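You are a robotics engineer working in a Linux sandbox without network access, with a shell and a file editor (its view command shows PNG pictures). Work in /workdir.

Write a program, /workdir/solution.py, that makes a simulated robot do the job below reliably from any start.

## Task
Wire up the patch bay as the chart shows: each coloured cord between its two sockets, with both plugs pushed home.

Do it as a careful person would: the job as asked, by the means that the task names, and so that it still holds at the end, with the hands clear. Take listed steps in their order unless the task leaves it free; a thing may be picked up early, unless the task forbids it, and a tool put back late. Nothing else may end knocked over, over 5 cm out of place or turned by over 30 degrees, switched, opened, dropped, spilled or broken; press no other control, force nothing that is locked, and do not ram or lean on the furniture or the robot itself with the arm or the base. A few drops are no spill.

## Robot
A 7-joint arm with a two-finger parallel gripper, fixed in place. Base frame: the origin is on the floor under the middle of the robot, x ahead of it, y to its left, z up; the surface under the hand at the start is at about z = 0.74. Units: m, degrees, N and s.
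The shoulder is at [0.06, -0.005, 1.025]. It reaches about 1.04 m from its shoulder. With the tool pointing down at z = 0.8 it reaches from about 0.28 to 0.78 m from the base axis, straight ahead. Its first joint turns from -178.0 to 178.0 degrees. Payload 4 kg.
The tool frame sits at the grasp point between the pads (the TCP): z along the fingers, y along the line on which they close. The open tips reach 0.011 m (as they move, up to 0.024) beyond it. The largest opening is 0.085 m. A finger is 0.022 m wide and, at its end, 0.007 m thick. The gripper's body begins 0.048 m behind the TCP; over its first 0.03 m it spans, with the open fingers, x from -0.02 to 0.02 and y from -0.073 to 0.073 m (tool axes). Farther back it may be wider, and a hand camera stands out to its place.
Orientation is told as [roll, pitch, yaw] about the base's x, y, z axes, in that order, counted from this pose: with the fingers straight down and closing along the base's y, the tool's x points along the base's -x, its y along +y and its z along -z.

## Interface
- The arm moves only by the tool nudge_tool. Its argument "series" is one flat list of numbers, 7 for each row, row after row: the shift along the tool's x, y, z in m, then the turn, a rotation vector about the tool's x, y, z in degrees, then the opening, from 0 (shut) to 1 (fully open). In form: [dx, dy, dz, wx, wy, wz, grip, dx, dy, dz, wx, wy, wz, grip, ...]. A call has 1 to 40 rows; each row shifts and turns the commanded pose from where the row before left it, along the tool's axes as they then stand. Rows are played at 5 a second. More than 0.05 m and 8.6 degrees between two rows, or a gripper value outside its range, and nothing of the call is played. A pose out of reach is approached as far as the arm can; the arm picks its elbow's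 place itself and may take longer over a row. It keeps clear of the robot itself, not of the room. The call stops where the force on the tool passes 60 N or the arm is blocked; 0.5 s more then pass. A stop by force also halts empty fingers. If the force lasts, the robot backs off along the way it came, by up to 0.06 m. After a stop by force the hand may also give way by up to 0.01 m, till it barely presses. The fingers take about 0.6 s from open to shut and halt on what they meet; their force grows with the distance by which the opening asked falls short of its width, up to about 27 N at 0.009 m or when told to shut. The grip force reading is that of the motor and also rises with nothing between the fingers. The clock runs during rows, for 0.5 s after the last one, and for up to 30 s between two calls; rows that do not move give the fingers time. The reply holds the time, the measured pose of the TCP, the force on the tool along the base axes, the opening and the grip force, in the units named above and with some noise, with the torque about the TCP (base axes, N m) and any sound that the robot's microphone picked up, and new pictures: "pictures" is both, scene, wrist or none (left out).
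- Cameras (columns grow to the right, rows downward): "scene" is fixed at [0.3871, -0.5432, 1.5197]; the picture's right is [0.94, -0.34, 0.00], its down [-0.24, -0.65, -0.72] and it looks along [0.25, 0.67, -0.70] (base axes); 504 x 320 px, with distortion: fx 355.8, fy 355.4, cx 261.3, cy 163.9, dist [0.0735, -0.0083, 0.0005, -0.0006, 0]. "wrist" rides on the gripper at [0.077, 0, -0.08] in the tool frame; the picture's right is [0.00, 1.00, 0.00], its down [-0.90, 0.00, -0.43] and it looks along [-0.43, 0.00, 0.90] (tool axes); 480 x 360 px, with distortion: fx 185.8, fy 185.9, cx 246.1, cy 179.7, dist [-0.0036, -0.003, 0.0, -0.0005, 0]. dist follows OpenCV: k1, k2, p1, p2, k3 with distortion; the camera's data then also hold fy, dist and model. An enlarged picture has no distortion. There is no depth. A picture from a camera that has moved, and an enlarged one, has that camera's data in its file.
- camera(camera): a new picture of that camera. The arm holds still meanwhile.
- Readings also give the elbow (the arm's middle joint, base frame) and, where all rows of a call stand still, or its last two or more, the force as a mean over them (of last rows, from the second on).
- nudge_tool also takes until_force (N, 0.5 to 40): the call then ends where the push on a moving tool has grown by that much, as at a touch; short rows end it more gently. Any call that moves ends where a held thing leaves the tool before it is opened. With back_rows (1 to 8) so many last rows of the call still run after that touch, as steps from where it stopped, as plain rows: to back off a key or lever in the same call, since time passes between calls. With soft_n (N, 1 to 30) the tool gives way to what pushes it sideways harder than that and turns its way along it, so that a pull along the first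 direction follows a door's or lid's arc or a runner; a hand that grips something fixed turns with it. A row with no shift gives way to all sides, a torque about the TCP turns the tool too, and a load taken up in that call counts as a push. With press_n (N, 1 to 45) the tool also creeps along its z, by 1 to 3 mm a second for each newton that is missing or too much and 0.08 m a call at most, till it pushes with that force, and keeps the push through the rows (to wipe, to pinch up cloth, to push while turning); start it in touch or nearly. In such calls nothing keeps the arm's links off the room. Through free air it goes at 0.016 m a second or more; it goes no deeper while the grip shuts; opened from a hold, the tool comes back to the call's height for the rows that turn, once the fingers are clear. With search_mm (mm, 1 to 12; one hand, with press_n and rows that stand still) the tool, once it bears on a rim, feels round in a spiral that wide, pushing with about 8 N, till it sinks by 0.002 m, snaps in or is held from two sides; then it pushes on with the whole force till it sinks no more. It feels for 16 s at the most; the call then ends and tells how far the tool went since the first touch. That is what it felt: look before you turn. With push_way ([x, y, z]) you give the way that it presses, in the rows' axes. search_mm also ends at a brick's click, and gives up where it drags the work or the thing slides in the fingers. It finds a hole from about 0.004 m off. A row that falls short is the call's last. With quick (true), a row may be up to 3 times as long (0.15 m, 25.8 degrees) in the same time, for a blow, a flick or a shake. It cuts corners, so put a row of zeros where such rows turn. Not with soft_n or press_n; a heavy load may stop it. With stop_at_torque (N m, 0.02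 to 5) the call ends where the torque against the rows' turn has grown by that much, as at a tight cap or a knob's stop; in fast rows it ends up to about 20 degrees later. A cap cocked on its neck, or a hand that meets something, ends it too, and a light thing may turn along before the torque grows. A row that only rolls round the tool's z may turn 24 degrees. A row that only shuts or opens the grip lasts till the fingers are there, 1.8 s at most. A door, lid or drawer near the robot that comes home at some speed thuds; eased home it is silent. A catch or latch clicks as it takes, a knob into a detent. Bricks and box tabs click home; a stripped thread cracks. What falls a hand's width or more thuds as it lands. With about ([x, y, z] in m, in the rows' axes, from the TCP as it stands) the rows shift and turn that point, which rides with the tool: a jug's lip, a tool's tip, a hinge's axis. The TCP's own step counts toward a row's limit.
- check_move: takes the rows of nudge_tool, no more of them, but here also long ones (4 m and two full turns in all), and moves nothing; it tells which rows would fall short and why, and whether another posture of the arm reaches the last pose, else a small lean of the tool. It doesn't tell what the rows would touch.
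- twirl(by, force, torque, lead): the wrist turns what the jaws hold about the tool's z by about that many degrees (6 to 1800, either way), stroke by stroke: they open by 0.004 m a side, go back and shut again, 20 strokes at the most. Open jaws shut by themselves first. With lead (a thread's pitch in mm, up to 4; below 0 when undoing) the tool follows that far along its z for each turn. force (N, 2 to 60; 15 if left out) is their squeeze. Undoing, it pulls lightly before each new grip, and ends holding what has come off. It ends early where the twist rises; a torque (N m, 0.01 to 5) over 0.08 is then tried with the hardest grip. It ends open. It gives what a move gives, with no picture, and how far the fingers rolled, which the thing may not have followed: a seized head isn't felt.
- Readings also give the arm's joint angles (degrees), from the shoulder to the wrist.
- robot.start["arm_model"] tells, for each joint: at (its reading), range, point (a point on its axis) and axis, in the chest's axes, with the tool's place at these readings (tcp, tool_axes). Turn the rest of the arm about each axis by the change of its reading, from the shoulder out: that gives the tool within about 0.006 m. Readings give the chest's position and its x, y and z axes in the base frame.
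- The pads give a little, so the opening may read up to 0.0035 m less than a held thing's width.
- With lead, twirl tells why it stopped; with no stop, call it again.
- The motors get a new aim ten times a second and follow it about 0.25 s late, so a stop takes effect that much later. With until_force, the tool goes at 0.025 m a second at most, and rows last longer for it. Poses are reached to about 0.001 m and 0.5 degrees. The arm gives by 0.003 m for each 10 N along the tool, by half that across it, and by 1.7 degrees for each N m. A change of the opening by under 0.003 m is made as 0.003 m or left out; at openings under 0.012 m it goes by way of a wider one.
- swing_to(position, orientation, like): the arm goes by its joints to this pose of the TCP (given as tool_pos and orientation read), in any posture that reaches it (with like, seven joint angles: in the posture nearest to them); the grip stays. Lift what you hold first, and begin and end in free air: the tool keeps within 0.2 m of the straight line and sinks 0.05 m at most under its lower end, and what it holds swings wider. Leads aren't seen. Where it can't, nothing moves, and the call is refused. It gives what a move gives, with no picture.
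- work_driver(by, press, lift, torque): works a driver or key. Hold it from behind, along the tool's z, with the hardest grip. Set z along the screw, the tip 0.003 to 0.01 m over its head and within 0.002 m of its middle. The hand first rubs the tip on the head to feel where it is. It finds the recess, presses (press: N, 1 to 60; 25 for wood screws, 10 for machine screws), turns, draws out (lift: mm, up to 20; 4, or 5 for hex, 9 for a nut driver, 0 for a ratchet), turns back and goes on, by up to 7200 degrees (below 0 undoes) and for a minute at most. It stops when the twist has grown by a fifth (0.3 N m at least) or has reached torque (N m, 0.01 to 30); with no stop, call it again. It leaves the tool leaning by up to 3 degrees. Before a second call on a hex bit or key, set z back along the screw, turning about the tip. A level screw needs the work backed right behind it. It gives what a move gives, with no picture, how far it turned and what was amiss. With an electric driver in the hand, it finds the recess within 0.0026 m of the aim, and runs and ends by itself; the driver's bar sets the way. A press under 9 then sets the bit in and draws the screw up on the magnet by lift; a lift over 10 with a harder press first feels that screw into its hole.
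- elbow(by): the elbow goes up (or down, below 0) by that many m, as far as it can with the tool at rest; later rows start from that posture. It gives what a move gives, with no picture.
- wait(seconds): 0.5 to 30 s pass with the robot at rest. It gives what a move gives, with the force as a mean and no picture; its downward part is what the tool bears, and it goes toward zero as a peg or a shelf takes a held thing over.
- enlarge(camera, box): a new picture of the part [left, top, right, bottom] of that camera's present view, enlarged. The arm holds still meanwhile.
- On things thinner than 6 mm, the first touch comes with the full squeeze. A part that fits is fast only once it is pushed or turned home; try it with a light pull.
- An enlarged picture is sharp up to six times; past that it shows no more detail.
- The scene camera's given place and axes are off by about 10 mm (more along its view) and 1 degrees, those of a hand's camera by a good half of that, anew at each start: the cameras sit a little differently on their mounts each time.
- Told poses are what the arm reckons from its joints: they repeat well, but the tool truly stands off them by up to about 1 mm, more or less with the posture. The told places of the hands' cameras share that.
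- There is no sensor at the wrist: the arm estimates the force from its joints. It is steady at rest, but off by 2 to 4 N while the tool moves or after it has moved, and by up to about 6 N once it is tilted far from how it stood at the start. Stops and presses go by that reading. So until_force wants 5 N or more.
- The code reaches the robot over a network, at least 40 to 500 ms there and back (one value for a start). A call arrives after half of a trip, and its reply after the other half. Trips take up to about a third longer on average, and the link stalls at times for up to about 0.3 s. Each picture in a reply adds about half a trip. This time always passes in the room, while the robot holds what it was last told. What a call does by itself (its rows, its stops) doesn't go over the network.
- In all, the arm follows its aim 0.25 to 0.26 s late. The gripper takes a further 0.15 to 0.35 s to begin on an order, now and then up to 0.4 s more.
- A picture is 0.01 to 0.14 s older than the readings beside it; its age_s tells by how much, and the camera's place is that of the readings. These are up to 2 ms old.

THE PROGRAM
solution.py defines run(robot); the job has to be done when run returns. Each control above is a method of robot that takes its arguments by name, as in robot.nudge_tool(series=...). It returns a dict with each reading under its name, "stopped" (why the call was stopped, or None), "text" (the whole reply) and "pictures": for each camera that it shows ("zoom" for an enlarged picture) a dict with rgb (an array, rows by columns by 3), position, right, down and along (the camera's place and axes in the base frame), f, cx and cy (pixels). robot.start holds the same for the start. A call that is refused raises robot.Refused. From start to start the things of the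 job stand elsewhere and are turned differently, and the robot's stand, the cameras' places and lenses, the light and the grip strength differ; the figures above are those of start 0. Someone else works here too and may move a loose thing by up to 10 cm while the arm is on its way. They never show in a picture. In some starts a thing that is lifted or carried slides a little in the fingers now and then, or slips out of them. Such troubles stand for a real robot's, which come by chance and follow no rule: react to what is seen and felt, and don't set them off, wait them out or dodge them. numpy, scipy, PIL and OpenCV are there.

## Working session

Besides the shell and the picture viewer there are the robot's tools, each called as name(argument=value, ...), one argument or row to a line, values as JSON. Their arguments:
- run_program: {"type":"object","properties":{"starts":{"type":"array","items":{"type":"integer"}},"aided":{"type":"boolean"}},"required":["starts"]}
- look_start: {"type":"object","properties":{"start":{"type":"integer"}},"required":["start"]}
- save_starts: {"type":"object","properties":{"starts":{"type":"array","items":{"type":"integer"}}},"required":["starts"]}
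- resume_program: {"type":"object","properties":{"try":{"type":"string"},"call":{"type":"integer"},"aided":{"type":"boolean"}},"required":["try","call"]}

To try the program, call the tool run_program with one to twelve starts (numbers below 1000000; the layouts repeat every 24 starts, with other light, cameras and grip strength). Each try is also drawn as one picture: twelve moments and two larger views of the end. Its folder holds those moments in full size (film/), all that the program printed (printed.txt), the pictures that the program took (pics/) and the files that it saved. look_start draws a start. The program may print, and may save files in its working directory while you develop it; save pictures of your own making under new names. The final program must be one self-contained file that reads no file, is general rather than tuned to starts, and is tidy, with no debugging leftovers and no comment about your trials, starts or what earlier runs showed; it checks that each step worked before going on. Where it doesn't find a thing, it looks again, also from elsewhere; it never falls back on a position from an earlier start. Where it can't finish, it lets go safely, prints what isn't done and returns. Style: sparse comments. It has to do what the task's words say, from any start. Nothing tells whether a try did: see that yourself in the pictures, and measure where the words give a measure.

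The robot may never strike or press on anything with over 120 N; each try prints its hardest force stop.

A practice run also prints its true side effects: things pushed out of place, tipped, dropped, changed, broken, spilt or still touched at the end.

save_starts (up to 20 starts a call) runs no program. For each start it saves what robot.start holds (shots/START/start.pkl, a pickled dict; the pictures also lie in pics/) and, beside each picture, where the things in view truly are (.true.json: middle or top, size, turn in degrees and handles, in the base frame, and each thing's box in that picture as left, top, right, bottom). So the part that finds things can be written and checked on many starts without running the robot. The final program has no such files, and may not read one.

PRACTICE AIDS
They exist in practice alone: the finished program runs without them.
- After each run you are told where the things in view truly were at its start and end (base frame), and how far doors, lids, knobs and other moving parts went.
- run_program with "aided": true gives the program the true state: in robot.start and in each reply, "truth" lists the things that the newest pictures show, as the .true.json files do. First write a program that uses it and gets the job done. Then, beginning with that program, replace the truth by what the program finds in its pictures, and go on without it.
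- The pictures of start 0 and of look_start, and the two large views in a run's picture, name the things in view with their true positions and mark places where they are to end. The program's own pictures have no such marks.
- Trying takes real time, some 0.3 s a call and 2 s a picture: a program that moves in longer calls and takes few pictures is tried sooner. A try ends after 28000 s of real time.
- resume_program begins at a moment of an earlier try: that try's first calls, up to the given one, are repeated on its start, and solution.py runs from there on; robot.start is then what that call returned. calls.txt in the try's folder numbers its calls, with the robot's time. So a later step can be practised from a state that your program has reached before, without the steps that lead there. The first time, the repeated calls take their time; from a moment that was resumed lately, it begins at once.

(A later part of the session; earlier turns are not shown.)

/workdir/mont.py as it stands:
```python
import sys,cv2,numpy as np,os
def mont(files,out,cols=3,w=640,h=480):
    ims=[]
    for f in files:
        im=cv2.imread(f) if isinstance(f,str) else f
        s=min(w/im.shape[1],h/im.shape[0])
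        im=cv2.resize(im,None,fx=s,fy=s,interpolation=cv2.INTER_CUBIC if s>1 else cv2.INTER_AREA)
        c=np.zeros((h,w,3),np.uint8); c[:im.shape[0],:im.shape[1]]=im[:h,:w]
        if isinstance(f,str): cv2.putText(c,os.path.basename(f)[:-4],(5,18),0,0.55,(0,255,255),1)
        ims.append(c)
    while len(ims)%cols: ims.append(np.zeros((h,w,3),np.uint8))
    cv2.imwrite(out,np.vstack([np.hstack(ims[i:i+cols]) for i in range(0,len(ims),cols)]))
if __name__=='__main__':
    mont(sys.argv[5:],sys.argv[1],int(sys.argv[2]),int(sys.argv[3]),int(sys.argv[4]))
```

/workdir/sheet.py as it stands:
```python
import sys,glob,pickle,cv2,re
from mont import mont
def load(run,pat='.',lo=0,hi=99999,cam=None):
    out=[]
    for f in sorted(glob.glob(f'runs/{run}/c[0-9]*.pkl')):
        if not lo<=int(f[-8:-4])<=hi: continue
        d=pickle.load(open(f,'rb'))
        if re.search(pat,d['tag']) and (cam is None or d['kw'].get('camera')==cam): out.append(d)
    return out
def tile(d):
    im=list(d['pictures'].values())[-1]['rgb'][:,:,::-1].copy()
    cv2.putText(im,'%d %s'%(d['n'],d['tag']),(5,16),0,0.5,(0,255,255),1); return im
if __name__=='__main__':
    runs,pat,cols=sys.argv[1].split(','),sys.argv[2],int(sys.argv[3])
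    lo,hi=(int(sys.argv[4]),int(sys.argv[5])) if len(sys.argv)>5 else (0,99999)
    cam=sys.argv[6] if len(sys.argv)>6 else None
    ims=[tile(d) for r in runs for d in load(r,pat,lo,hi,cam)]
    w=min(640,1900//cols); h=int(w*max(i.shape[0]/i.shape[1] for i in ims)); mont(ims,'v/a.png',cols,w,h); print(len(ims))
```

View /workdir/v/a.png

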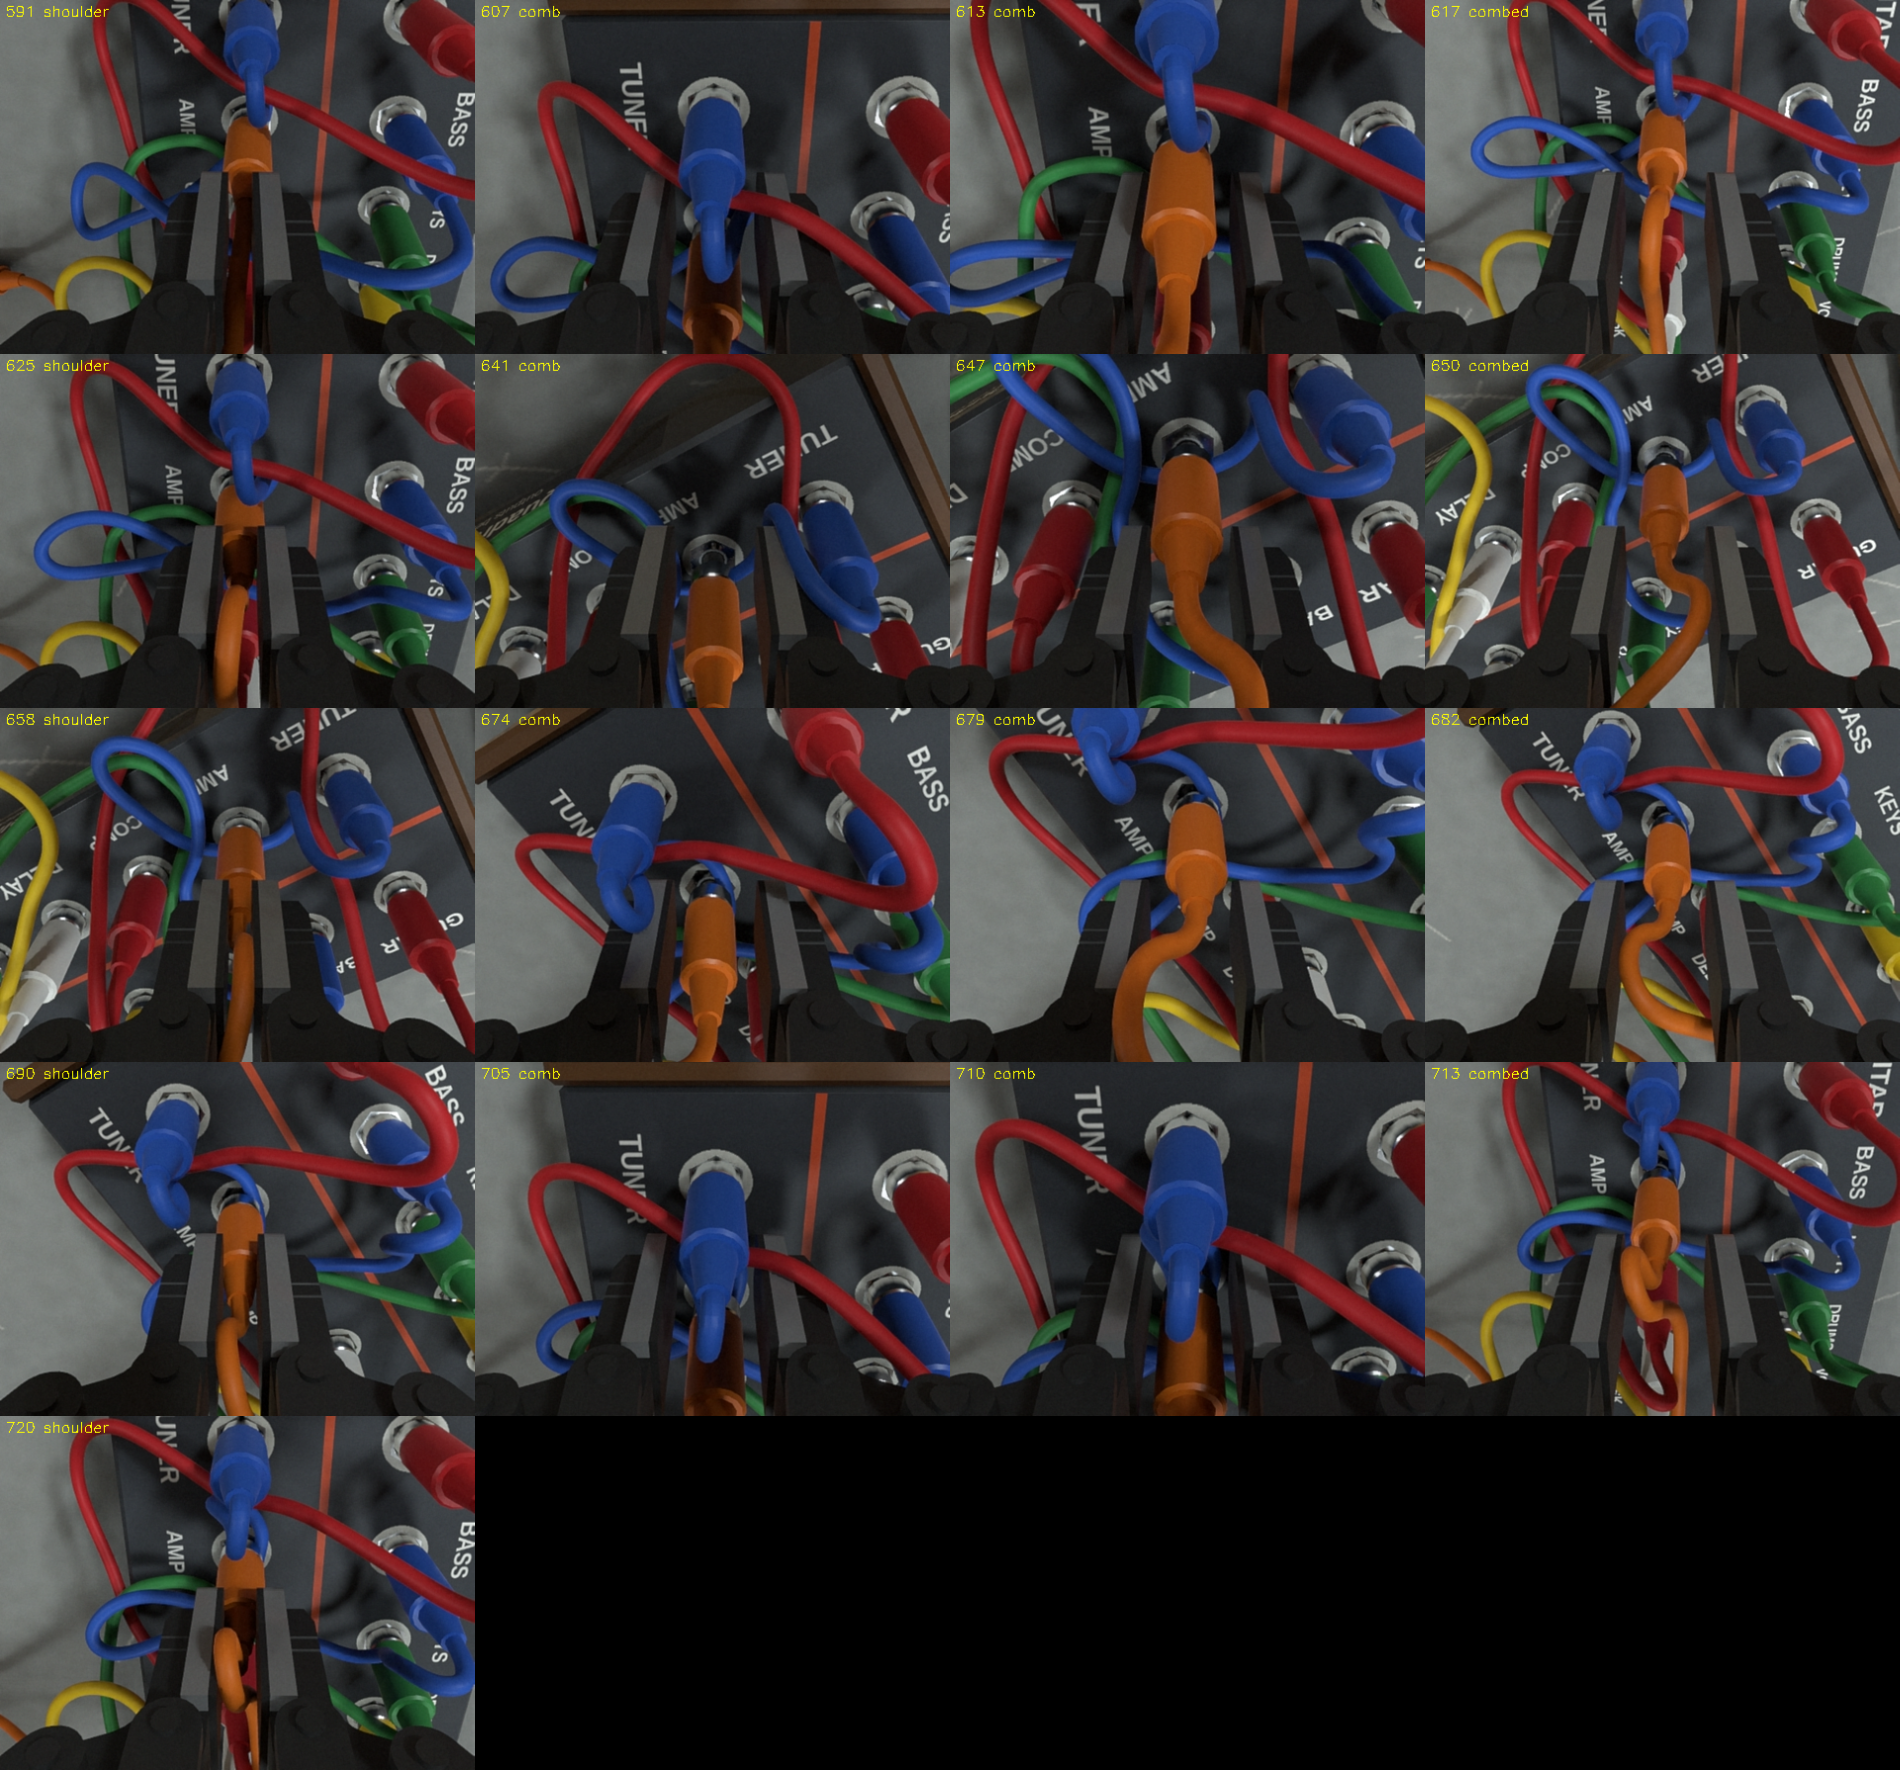

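```bash
cd /workdir; for r in 24 44 45 28; do echo == $r; grep -B9 -A2 -E "^SHOULDER pushed \[.* [678]\.[0-9]?\]" runs/023_start$r/log.txt | cut -c1-220 | head -40; done
```

```text
== 24
  #152 nu t=308 p=[550, 366, 864] o=[-1, 0, -75] F=[1, 0, 0] w=0.0208 q=[32, 51, -11, 62, 9, 69, 62] real 11/545 
  #153 nu t=309 p=[550, 366, 864] o=[-1, 0, -76] F=[1, 0, 0] w=0.0096 q=[32, 51, -11, 62, 9, 69, 62] real 4/549 
  #154 nu t=311 p=[550, 365, 852] o=[-1, 0, -76] F=[1, 0, 3] w=0.0096 q=[31, 52, -11, 62, 9, 67, 62] real 7/556 stopped in row 5: TOUCH
SHOULDER touch [-1.4 -2.9  8.6] 0.0096 True
  #155 nu t=313 p=[553, 366, 850] o=[1, 0, -76] F=[4, 0, 26] w=0.0080 q=[31, 51, -11, 64, 10, 65, 62] real 11/567 
  #156 nu t=316 p=[553, 366, 850] o=[1, 0, -76] F=[5, 1, 24] w=0.0076 q=[31, 51, -11, 64, 10, 64, 62] real 12/579 
  #157 nu t=318 p=[553, 366, 850] o=[1, 0, -76] F=[4, 0, 36] w=0.0084 q=[31, 51, -11, 65, 10, 64, 62] real 12/592 
  #158 nu t=320 p=[552, 366, 850] o=[2, 1, -76] F=[3, -2, 46] w=0.0068 q=[31, 50, -11, 66, 10, 62, 62] real 10/601 
  #159 nu t=322 p=[553, 366, 850] o=[0, 0, -76] F=[6, 1, 5] w=0.0068 q=[31, 52, -11, 63, 10, 66, 62] real 8/609 
SHOULDER pushed [ 0.9 -2.   6.6] 0.0068 
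  #160 enlarge picture shoulder
  #161 nu t=324 p=[553, 366, 850] o=[0, 0, -76] F=[2, 0, 1] w=0.0208 q=[31, 52, -11, 63, 10, 66, 62] real 6/616 
--
  #402 nu t=855 p=[547, 252, 863] o=[-1, 0, -89] F=[0, 3, 1] w=0.0212 q=[32, 42, 9, 79, -8, 60, 69] real 15/1968 
  #403 nu t=857 p=[548, 251, 863] o=[-1, 0, -90] F=[1, 3, 2] w=0.0080 q=[32, 42, 9, 79, -8, 60, 69] real 8/1977 
  #404 nu t=858 p=[548, 251, 852] o=[-1, 0, -90] F=[-1, 3, 3] w=0.0076 q=[32, 43, 9, 80, -8, 58, 69] real 10/1987 stopped in row 5: TOUCH
SHOULDER touch [-1.4 -2.6  8.4] 0.0076 True
  #405 nu t=861 p=[548, 252, 852] o=[0, 0, -90] F=[-3, 1, 28] w=0.0048 q=[32, 43, 9, 81, -7, 56, 69] real 21/2008 
  #406 nu t=864 p=[550, 252, 851] o=[0, 1, -90] F=[0, 1, 26] w=0.0080 q=[32, 43, 8, 81, -8, 56, 69] real 16/2024 
  #407 nu t=866 p=[550, 251, 851] o=[1, 1, -90] F=[-1, 0, 37] w=0.0084 q=[32, 42, 8, 82, -8, 55, 69] real 15/2039 
  #408 nu t=868 p=[550, 251, 850] o=[1, 1, -90] F=[-2, 0, 47] w=0.0088 q=[31, 42, 8, 82, -8, 54, 70] real 14/2053 
  #409 nu t=870 p=[548, 252, 852] o=[-1, 0, -89] F=[0, 1, 6] w=0.0056 q=[32, 43, 8, 80, -7, 58, 69] real 11/2064 
SHOULDER pushed [-0.7 -1.9  8.2] 0.0056 
  #410 enlarge picture shoulder
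  #411 nu t=872 p=[548, 252, 852] o=[-1, 0, -89] F=[0, 1, 0] w=0.0204 q=[32, 43, 8, 80, -7, 58, 69] real 9/2075 
== 44
  #316 nu t=646 p=[617, 145, 864] o=[-1, 0, -92] F=[-2, 0, 0] w=0.0212 q=[1, 49, -28, 71, 23, 67, 58] real 13/1479 
  #317 nu t=647 p=[617, 143, 863] o=[-1, 0, -92] F=[1, 0, -1] w=0.0088 q=[1, 49, -28, 71, 23, 66, 58] real 5/1484 
  #318 nu t=649 p=[618, 144, 856] o=[0, 0, -92] F=[1, 1, -2] w=0.0088 q=[1, 50, -28, 72, 23, 65, 58] real 7/1492 stopped in row 5: TOUCH
SHOULDER touch [-2.6 -2.  13. ] 0.0088 True
  #319 nu t=651 p=[618, 144, 851] o=[0, 0, -92] F=[3, -1, 25] w=0.0092 q=[0, 49, -28, 73, 24, 62, 58] real 10/1502 
  #320 nu t=654 p=[618, 144, 851] o=[0, 0, -92] F=[3, -1, 25] w=0.0092 q=[0, 49, -28, 73, 24, 62, 58] real 10/1512 
  #321 nu t=656 p=[621, 143, 850] o=[2, 0, -92] F=[8, 0, 35] w=0.0080 q=[0, 49, -28, 74, 24, 60, 57] real 11/1523 
  #322 nu t=658 p=[621, 143, 850] o=[2, 1, -92] F=[7, 0, 45] w=0.0088 q=[0, 49, -28, 75, 24, 60, 57] real 11/1534 
  #323 nu t=660 p=[618, 144, 852] o=[1, 0, -92] F=[0, 0, 1] w=0.0096 q=[0, 49, -28, 74, 23, 62, 58] real 6/1540 stopped in row 4: the held thing left the tool
SHOULDER pushed [-2.1 -2.1  8.4] 0.0096 
  #324 enlarge picture shoulder
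  #325 nu t=661 p=[618, 144, 852] o=[1, 0, -92] F=[-1, 0, 0] w=0.0204 q=[0, 49, -28, 74, 23, 62, 58] real 5/1546 
--
  #609 nu t=1252 p=[561, 32, 863] o=[-1, 0, -92] F=[-2, 0, -1] w=0.0204 q=[-2, 38, -8, 89, 6, 54, 79] real 16/3204 
  #610 nu t=1253 p=[562, 31, 862] o=[-1, 0, -92] F=[0, 0, -1] w=0.0092 q=[-2, 38, -8, 89, 6, 54, 79] real 4/3208 
  #611 nu t=1254 p=[563, 32, 852] o=[-1, 0, -92] F=[-1, -1, 0] w=0.0092 q=[-1, 39, -8, 90, 7, 53, 79] real 7/3215 stopped in row 5: TOUCH
SHOULDER touch [-2.5 -1.2  8.9] 0.0092 True
  #612 nu t=1257 p=[565, 32, 851] o=[1, 0, -92] F=[3, -1, 26] w=0.0068 q=[-2, 38, -8, 91, 7, 50, 79] real 13/3228 
  #613 nu t=1260 p=[565, 32, 851] o=[1, 0, -92] F=[2, -1, 26] w=0.0068 q=[-2, 38, -8, 91, 7, 50, 79] real 11/3239 
  #614 nu t=1262 p=[565, 32, 850] o=[2, 0, -92] F=[2, -1, 35] w=0.0072 q=[-2, 38, -8, 92, 7, 49, 79] real 10/3249 
  #615 nu t=1264 p=[566, 32, 850] o=[2, 0, -92] F=[3, -1, 46] w=0.0080 q=[-2, 38, -8, 92, 7, 49, 79] real 10/3259 
  #616 nu t=1266 p=[563, 32, 852] o=[0, 0, -92] F=[-1, -1, 1] w=0.0080 q=[-2, 38, -8, 91, 7, 51, 79] real 7/3266 stopped in row 4: the held thing left the tool
SHOULDER pushed [-1.9 -1.2  8.5] 0.008 
  #617 enlarge picture shoulder
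  #618 nu t=1267 p=[564, 32, 851] o=[0, 0, -92] F=[-1, -1, 0] w=0.0212 q=[-2, 38, -8, 91, 7, 51, 79] real 5/3272 
== 45
  #458 nu t=1013 p=[598, 105, 864] o=[1, 1, 83] F=[0, -2, 0] w=0.0212 q=[24, 44, 24, 79, -18, 62, -95] real 17/2778 
  #459 nu t=1015 p=[598, 105, 864] o=[1, 1, 83] F=[1, -1, 1] w=0.0084 q=[24, 44, 24, 79, -18, 62, -95] real 11/2789 
  #460 nu t=1017 p=[598, 105, 856] o=[0, 0, 83] F=[2, -1, 1] w=0.0084 q=[24, 44, 23, 80, -18, 60, -95] real 10/2799 stopped in row 5: TOUCH
SHOULDER touch [-2.7  0.4 12.2] 0.0084 True
  #461 nu t=1020 p=[602, 104, 854] o=[-1, 0, 83] F=[6, -1, 24] w=0.0097 q=[24, 44, 23, 81, -18, 58, -94] real 13/2812 
  #462 nu t=1022 p=[602, 104, 854] o=[-1, 0, 83] F=[6, -1, 24] w=0.0097 q=[24, 44, 23, 81, -18, 58, -94] real 11/2822 
  #463 nu t=1025 p=[604, 104, 848] o=[-2, -1, 82] F=[12, -2, 32] w=0.0212 q=[24, 44, 23, 82, -19, 56, -94] real 14/2836 
  #464 nu t=1027 p=[604, 103, 848] o=[-2, -1, 83] F=[10, -1, 43] w=0.0212 q=[24, 44, 23, 83, -19, 55, -93] real 11/2847 
  #465 nu t=1030 p=[603, 104, 852] o=[0, 0, 83] F=[9, -1, 5] w=0.0145 q=[24, 44, 23, 80, -18, 59, -95] real 13/2860 
SHOULDER pushed [ 1.4 -0.8  8.1] 0.0145 
  #466 enlarge picture shoulder
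  #467 nu t=1032 p=[604, 104, 852] o=[0, 0, 83] F=[1, -1, 0] w=0.0208 q=[24, 44, 23, 80, -18, 59, -95] real 12/2873 
--
  #536 nu t=1171 p=[560, 221, 864] o=[-1, -1, -98] F=[0, 0, 2] w=0.0212 q=[18, 43, -11, 79, 9, 60, 52] real 17/3323 
  #537 nu t=1172 p=[561, 221, 865] o=[-1, -1, -98] F=[0, 0, 1] w=0.0084 q=[18, 43, -11, 78, 9, 60, 52] real 5/3328 
  #538 nu t=1174 p=[561, 221, 852] o=[-1, 0, -98] F=[1, 1, 2] w=0.0084 q=[18, 44, -11, 79, 9, 58, 51] real 10/3337 stopped in row 5: TOUCH
SHOULDER touch [-3.3 -3.2  8.5] 0.0084 True
  #539 nu t=1176 p=[564, 220, 850] o=[1, 0, -98] F=[5, -1, 25] w=0.0097 q=[17, 43, -11, 81, 10, 56, 51] real 14/3351 
  #540 nu t=1179 p=[564, 220, 850] o=[0, 0, -98] F=[6, 0, 25] w=0.0101 q=[17, 44, -11, 80, 9, 56, 51] real 16/3367 
  #541 nu t=1182 p=[566, 220, 848] o=[1, 1, -98] F=[8, -1, 36] w=0.0172 q=[17, 44, -11, 81, 10, 55, 52] real 12/3378 
  #542 nu t=1184 p=[566, 220, 848] o=[1, 1, -98] F=[8, -1, 45] w=0.0172 q=[17, 43, -11, 82, 10, 54, 52] real 11/3390 
  #543 nu t=1187 p=[561, 221, 852] o=[0, 0, -98] F=[2, 0, 2] w=0.0088 q=[17, 44, -11, 80, 9, 58, 51] real 11/3401 stopped in row 6: the held thing left the tool
SHOULDER pushed [-3.5 -3.4  8.5] 0.0088 
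  #544 enlarge picture shoulder
  #545 nu t=1188 p=[561, 221, 852] o=[0, 0, -98] F=[1, -1, 1] w=0.0208 q=[17, 44, -11, 80, 9, 58, 51] real 6/3408 
--
  #724 nu t=1589 p=[535, 33, 864] o=[-1, 0, -98] F=[0, -1, 2] w=0.0212 q=[40, 48, 64, 96, 134, -67, -62] real 15/4420 
  #725 nu t=1591 p=[536, 34, 864] o=[-1, 0, -98] F=[1, -1, 2] w=0.0084 q=[40, 48, 64, 96, 134, -67, -62] real 5/4426 
  #726 nu t=1592 p=[537, 33, 853] o=[-1, 0, -98] F=[2, 0, 4] w=0.0088 q=[40, 49, 63, 97, 133, -66, -62] real 7/4433 stopped in row 5: TOUCH
SHOULDER touch [-2.5 -2.7  9. ] 0.0088 True
  #727 nu t=1595 p=[538, 33, 851] o=[0, 0, -98] F=[4, 1, 24] w=0.0092 q=[40, 48, 62, 98, 133, -65, -61] real 13/4445 
  #728 nu t=1597 p=[538, 33, 851] o=[0, 0, -98] F=[4, 0, 25] w=0.0092 q=[40, 48, 62, 98, 133, -64, -61] real 13/4459 
  #729 nu t=1600 p=[539, 33, 851] o=[1, 0, -98] F=[5, 1, 35] w=0.0057 q=[40, 48, 62, 98, 132, -64, -61] real 12/4471 
  #730 nu t=1602 p=[540, 33, 851] o=[1, 0, -98] F=[6, 0, 45] w=0.0063 q=[40, 48, 62, 98, 132, -63, -60] real 14/4485 
  #731 nu t=1604 p=[538, 33, 852] o=[0, 0, -98] F=[0, 0, 3] w=0.0097 q=[40, 48, 62, 98, 133, -64, -61] real 7/4492 stopped in row 3: the held thing left the tool
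SHOULDER pushed [-1.8 -2.9  7.8] 0.0097 
  #732 enlarge picture shoulder
  #733 nu t=1605 p=[538, 33, 852] o=[0, 0, -98] F=[0, 0, 2] w=0.0204 q=[40, 48, 62, 97, 133, -65, -61] real 5/4499 
--
  #919 enlarge picture combed
== 28
  #123 nu t=264 p=[631, 164, 862] o=[-1, 1, -61] F=[0, 0, -1] w=0.0213 q=[-2, 55, -42, 65, 34, 72, 82] real 8/431 
  #124 nu t=265 p=[632, 163, 862] o=[-1, 1, -61] F=[1, 0, -1] w=0.0083 q=[-2, 55, -42, 65, 34, 72, 82] real 4/435 
  #125 nu t=267 p=[631, 164, 852] o=[-1, 0, -61] F=[2, 0, 1] w=0.0088 q=[-2, 56, -41, 66, 35, 71, 82] real 7/441 stopped in row 5: TOUCH
SHOULDER touch [-3.2  0.   8.5] 0.0088 True
  #126 nu t=270 p=[633, 165, 851] o=[1, 0, -61] F=[4, 2, 27] w=0.0044 q=[-3, 55, -41, 68, 35, 68, 81] real 13/454 
  #127 nu t=272 p=[633, 165, 851] o=[0, 0, -61] F=[5, 3, 24] w=0.0044 q=[-3, 55, -41, 68, 35, 69, 81] real 11/465 
  #128 nu t=275 p=[633, 165, 851] o=[1, 0, -61] F=[4, 3, 35] w=0.0044 q=[-3, 55, -41, 68, 35, 68, 81] real 12/477 
  #129 nu t=277 p=[634, 165, 850] o=[2, 0, -61] F=[4, 3, 44] w=0.0068 q=[-3, 55, -41, 69, 35, 67, 80] real 11/488 
  #130 nu t=279 p=[632, 164, 852] o=[0, 0, -61] F=[-1, 1, 1] w=0.0096 q=[-2, 55, -41, 67, 34, 70, 82] real 8/496 stopped in row 6: the held thing left the tool
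SHOULDER pushed [-2.9  0.2  7.9] 0.0096 
  #131 enlarge picture shoulder
  #132 nu t=280 p=[632, 164, 852] o=[0, 0, -61] F=[0, 1, 0] w=0.0208 q=[-2, 55, -41, 67, 34, 70, 82] real 4/501 
```

```bash
cd /workdir; python3 sheet.py 023_start24,023_start44,023_start28 "shoulder" 4
```

```text
16
```

View /workdir/v/a.png

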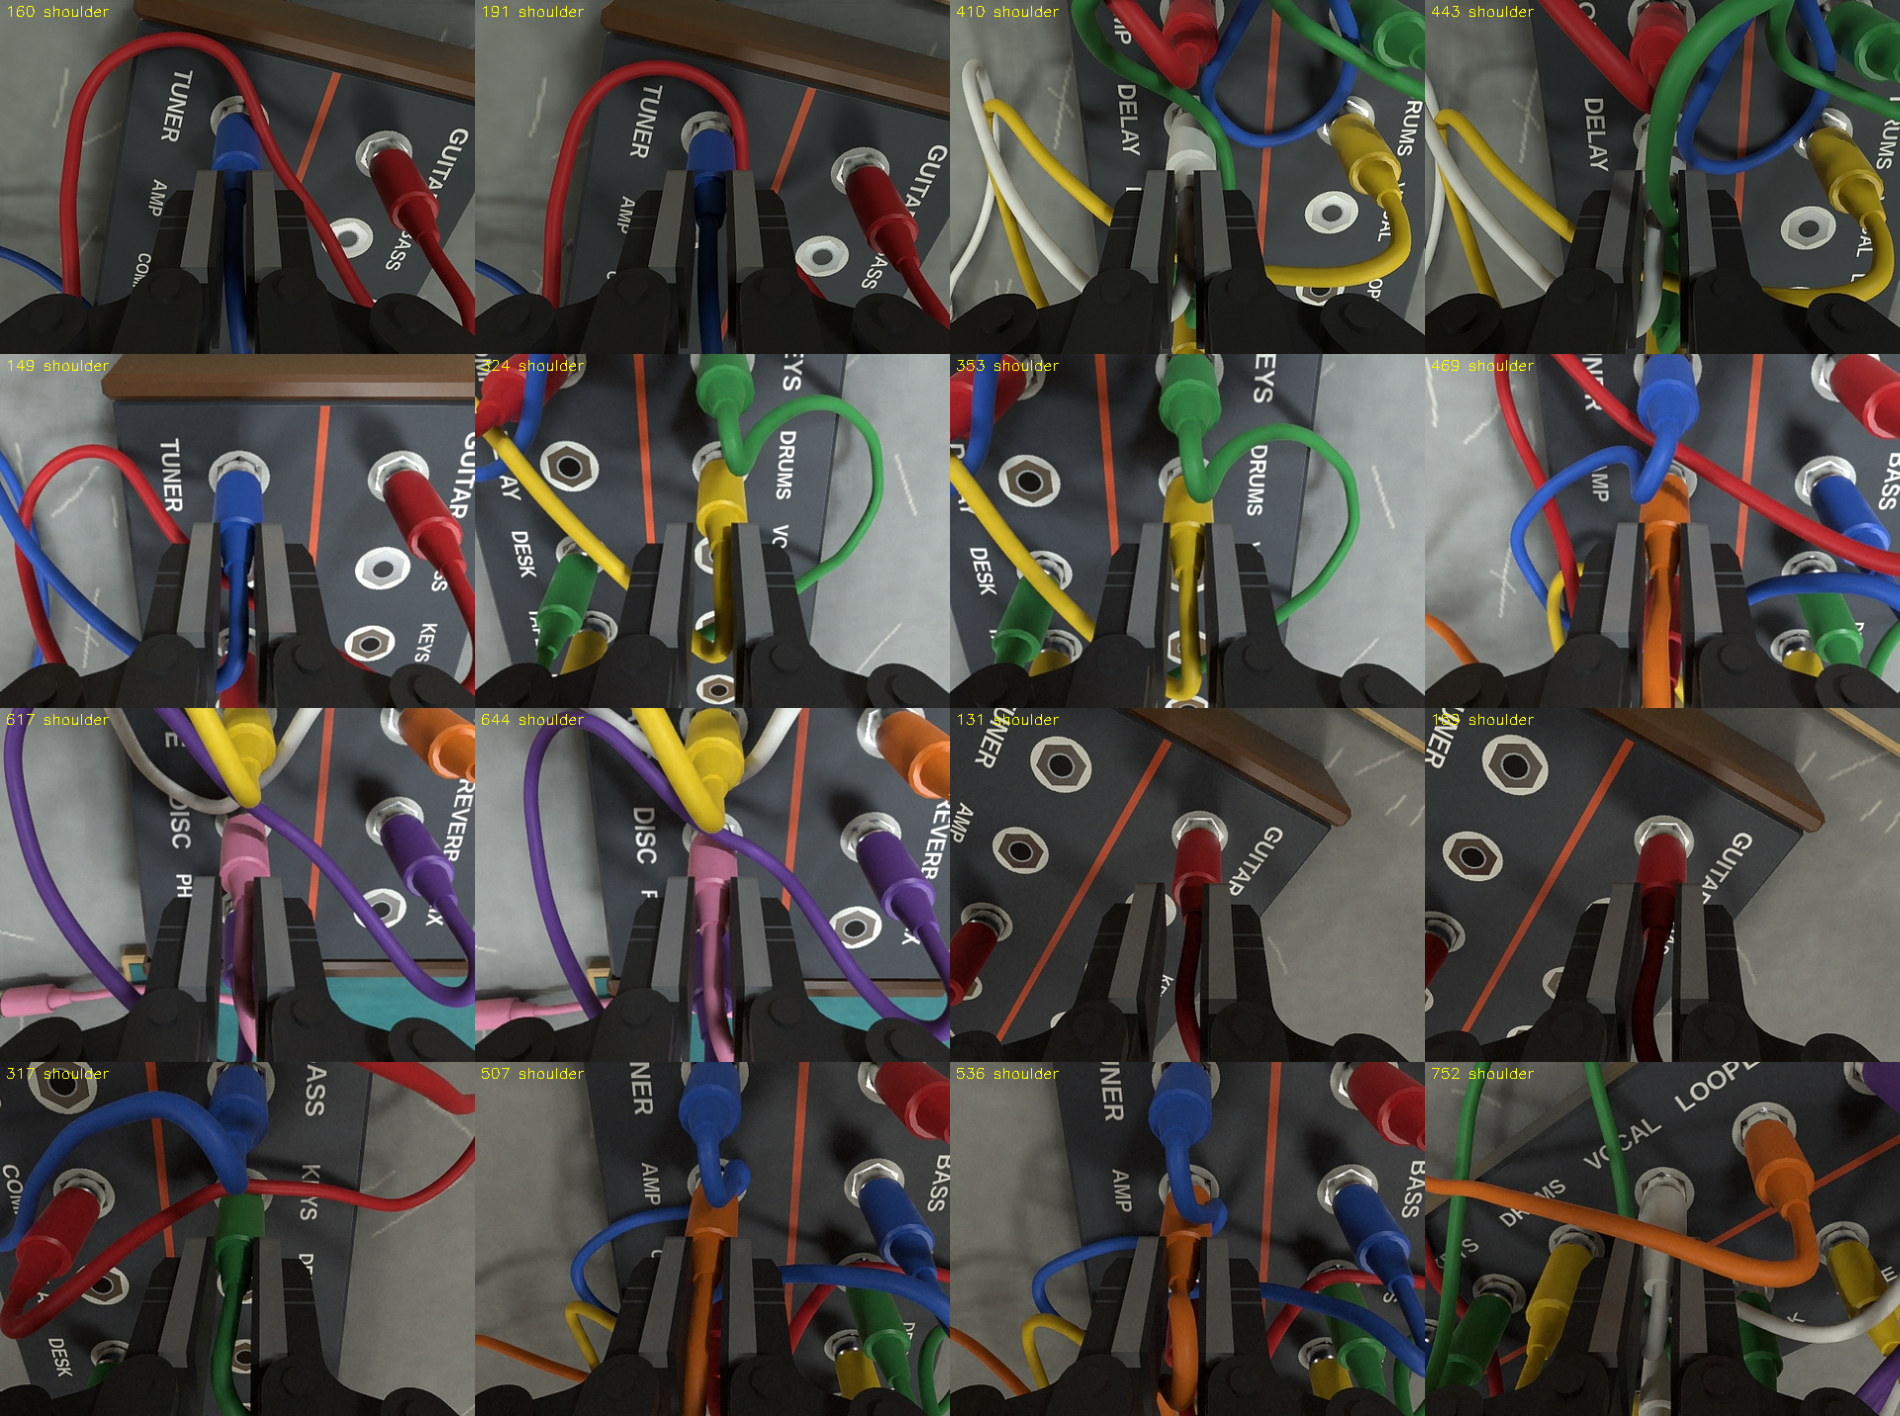

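```bash
cd /workdir; for r in $(ls runs | grep ^023); do echo == $r; grep -E "^FINAL|^PROUD|^GONE|^HOOKED" runs/$r/log.txt | sed 's/np.float64//g' | cut -c1-520; done
```

```text
== 023_start24
HOOKED 0
FINAL {(0, 2): (0.75, -0.5), (1, 0): (0.78, -0.5), (0, 0): (0.78, -0.5), (1, 1): (0.63, 0.0), (0, 4): (0.45, 2.0), (1, 2): (0.67, 0.0), (0, 5): (0.64, 0.0), (1, 3): (0.75, 0.0), (0, 3): (0.48, 0.0), (1, 4): (0.4, 2.5), (0, 1): (0.63, -0.5), (1, 5): (0.8, 0.0), (0, 7): (0.79, 0.5), (1, 6): (0.77, 0.0), (0, 6): (0.8, 0.5), (1, 7): (0.76, 0.0)}
== 023_start28
FINAL {(0, 2): (0.7, -1.0), (1, 0): (0.8, -1.0), (0, 0): (0.75, -1.0), (1, 1): (0.69, 3.0), (0, 4): (0.42, 4.0), (1, 2): (0.69, 0.0), (0, 5): (0.74, 1.0), (1, 3): (0.77, 0.0), (0, 3): (0.63, 0.5), (1, 4): (0.26, 7.5), (0, 1): (0.77, -1.0), (1, 5): (0.8, -0.5), (0, 7): (0.49, 0.0), (1, 6): (0.78, 0.0), (0, 6): (0.8, -0.5), (1, 7): (0.56, 0.0)}
FINAL {(1, 4): (0.47, 10.5)}
PROUD (1, 4)
== 023_start33
FINAL {(0, 2): (0.79, -1.5), (1, 0): (0.7, -1.0), (0, 0): (0.63, 0.5), (1, 1): (0.69, 0.5), (0, 4): (0.65, 12.0), (1, 2): (0.57, 1.0), (0, 5): (0.66, 1.5), (1, 3): (0.69, -0.5), (0, 3): (0.57, 1.0), (1, 4): (0.28, 2.5), (0, 1): (0.74, -0.5), (1, 5): (0.74, 1.5), (0, 7): (0.72, 4.5), (1, 6): (0.76, 1.5), (0, 6): (0.76, 5.0), (1, 7): (0.75, 2.5)}
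FINAL {(0, 4): (0.51, 2.5)}
FINAL {(1, 4): (0.48, 1.0)}
FINAL {(0, 6): (0.71, 3.0)}
== 023_start34
FINAL {(0, 2): (0.72, 1.0), (1, 0): (0.73, 0.5), (0, 0): (0.8, 0.5), (1, 1): (0.8, 0.5), (0, 4): (0.6, 1.5), (1, 2): (0.77, 1.0), (0, 5): (0.64, 0.5), (1, 3): (0.76, 0.5), (0, 3): (0.39, -1.0), (1, 4): (0.26, 4.0), (0, 1): (0.56, 0.5), (1, 5): (0.78, 0.5), (0, 7): (0.58, 0.5), (1, 6): (0.8, 0.5), (0, 6): (0.7, 1.0), (1, 7): (0.69, 0.5)}
FINAL {(1, 4): (0.41, 0.5)}
== 023_start38
FINAL {(0, 2): (0.72, 0.5), (1, 0): (0.79, 0.5), (0, 0): (0.53, 2.0), (1, 1): (0.7, 1.0), (0, 4): (0.46, 2.0), (1, 2): (0.7, 0.5), (0, 5): (0.68, 0.0), (1, 3): (0.76, 0.0), (0, 3): (0.48, 3.5), (1, 4): (0.24, 3.0), (0, 1): (0.67, 3.0), (1, 5): (0.78, 0.5), (0, 7): (0.63, 0.0), (1, 6): (0.77, 0.5), (0, 6): (0.78, -0.5), (1, 7): (0.6, 0.5)}
FINAL {(1, 4): (0.42, 7.7)}
== 023_start40
FINAL {(0, 2): (0.76, 0.5), (1, 0): (0.77, -0.5), (0, 0): (0.64, 1.5), (1, 1): (0.58, 0.0), (0, 4): (0.41, -1.0), (1, 2): (0.67, 1.0), (0, 5): (0.71, -0.5), (1, 3): (0.76, 0.0), (0, 3): (0.52, 1.5), (1, 4): (0.27, 3.0), (0, 1): (0.74, 0.5), (1, 5): (0.79, 0.0), (0, 7): (0.76, -0.5), (1, 6): (0.75, 0.0), (0, 6): (0.76, 0.0), (1, 7): (0.75, 0.0)}
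FINAL {(1, 4): (0.46, 5.5)}
PROUD (1, 4)
== 023_start41
FINAL {(0, 2): (0.7, -1.0), (1, 0): (0.77, -0.5), (0, 0): (0.53, 0.0), (1, 1): (0.73, 0.0), (0, 4): (0.47, 0.5), (1, 2): (0.66, -0.5), (0, 5): (0.7, 0.5), (1, 3): (0.78, 0.0), (0, 3): (0.39, 3.0), (1, 4): (0.28, 6.5), (0, 1): (0.79, 1.5), (1, 5): (0.78, 0.5), (0, 7): (0.56, 0.0), (1, 6): (0.79, 0.5), (0, 6): (0.8, 0.5), (1, 7): (0.6, 0.5)}
FINAL {(1, 4): (0.33, -2.0)}
== 023_start42
FINAL {(0, 2): (0.77, 1.0), (1, 0): (0.71, 1.0), (0, 0): (0.8, 0.5), (1, 1): (0.79, 1.0), (0, 4): (0.57, 5.0), (1, 2): (0.75, 1.0), (0, 5): (0.64, 1.0), (1, 3): (0.77, 0.5), (0, 3): (0.53, 4.0), (1, 4): (0.22, 8.5), (0, 1): (0.68, 0.0), (1, 5): (0.76, 0.0), (0, 7): (0.55, 1.0), (1, 6): (0.79, 0.5), (0, 6): (0.8, 0.5), (1, 7): (0.58, 0.0)}
FINAL {(1, 4): (0.26, 7.2)}
== 023_start43
FINAL {(0, 2): (0.78, 1.0), (1, 0): (0.77, 0.5), (0, 0): (0.6, 10.0), (1, 1): (0.79, 1.0), (0, 4): (0.43, 6.0), (1, 2): (0.71, 1.0), (0, 5): (0.72, 1.0), (1, 3): (0.77, 0.5), (0, 3): (0.55, 7.0), (1, 4): (0.25, 4.0), (0, 1): (0.63, 1.5), (1, 5): (0.77, 0.5), (0, 7): (0.57, 0.0), (1, 6): (0.73, 0.5), (0, 6): (0.8, 0.0), (1, 7): (0.65, 0.0)}
FINAL {(0, 0): (0.77, 1.5)}
FINAL {(0, 4): (0.53, 0.5)}
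FINAL {(0, 3): (0.63, 4.0)}
FINAL {(1, 4): (0.38, 5.0)}
== 023_start44
FINAL {(0, 2): (0.74, 2.0), (1, 0): (0.79, 1.0), (0, 0): (0.48, -0.5), (1, 1): (0.79, -0.5), (0, 4): (0.45, 1.5), (1, 2): (0.78, 1.0), (0, 5): (0.73, 0.5), (1, 3): (0.78, 0.5), (0, 3): (0.63, -0.5), (1, 4): (0.27, 4.7), (0, 1): (0.71, 0.0), (1, 5): (0.79, 0.5), (0, 7): (0.82, 0.5), (1, 6): (0.8, 0.5), (0, 6): (0.78, 1.0), (1, 7): (0.71, 0.5)}
FINAL {(1, 4): (0.35, 4.5)}
== 023_start45
HOOKED 0
HOOKED 1
HOOKED 2
HOOKED 3
FINAL {(0, 2): (0.66, 0.5), (1, 0): (0.75, 1.0), (0, 0): (0.69, 0.0), (1, 1): (0.57, 1.0), (0, 4): (0.62, 1.5), (1, 2): (0.77, 1.5), (0, 5): (0.63, -0.5), (1, 3): (0.78, 1.0), (0, 3): (0.61, 10.5), (1, 4): (0.25, 5.5), (0, 1): (0.78, 1.0), (1, 5): (0.76, 0.5), (0, 7): (0.71, -0.5), (1, 6): (0.65, 0.5), (0, 6): (0.77, 0.5), (1, 7): (0.73, 0.5)}
FINAL {(0, 3): (0.62, 8.0)}
PROUD (0, 3)
FINAL {(1, 4): (0.51, 7.0)}
PROUD (1, 4)
FINAL {(0, 2): (0.57, 2.0), (1, 0): (0.74, 1.0), (0, 0): (0.72, 0.5), (1, 1): (0.59, 0.5), (0, 4): (0.64, 1.0), (1, 2): (0.76, 1.0), (0, 5): (0.65, -1.0), (1, 3): (0.63, 0.0), (0, 3): (0.61, 0.0), (1, 4): (0.25, 4.5), (0, 1): (0.77, 1.5), (1, 5): (0.75, 0.0), (0, 7): (0.71, -1.0), (1, 6): (0.64, -0.5), (0, 6): (0.77, -1.5), (1, 7): (0.72, -0.5)}
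PROUD (0, 3)
FINAL {(1, 4): (0.51, 8.0)}
PROUD (1, 4)
== 023_start46
FINAL {(0, 2): (0.69, 3.0), (1, 0): (0.63, -1.5), (0, 0): (0.57, 5.5), (1, 1): (0.66, -1.5), (0, 4): (0.42, -1.5), (1, 2): (0.77, -1.0), (0, 5): (0.72, 3.0), (1, 3): (0.75, -1.0), (0, 3): (0.47, -2.0), (1, 4): (0.19, 12.0), (0, 1): (0.71, -2.0), (1, 5): (0.79, 0.5), (0, 7): (0.75, 3.0), (1, 6): (0.72, 1.0), (0, 6): (0.81, 0.5), (1, 7): (0.75, 0.5)}
FINAL {(0, 0): (0.75, 0.5)}
FINAL {(1, 4): (0.27, 4.2)}
```

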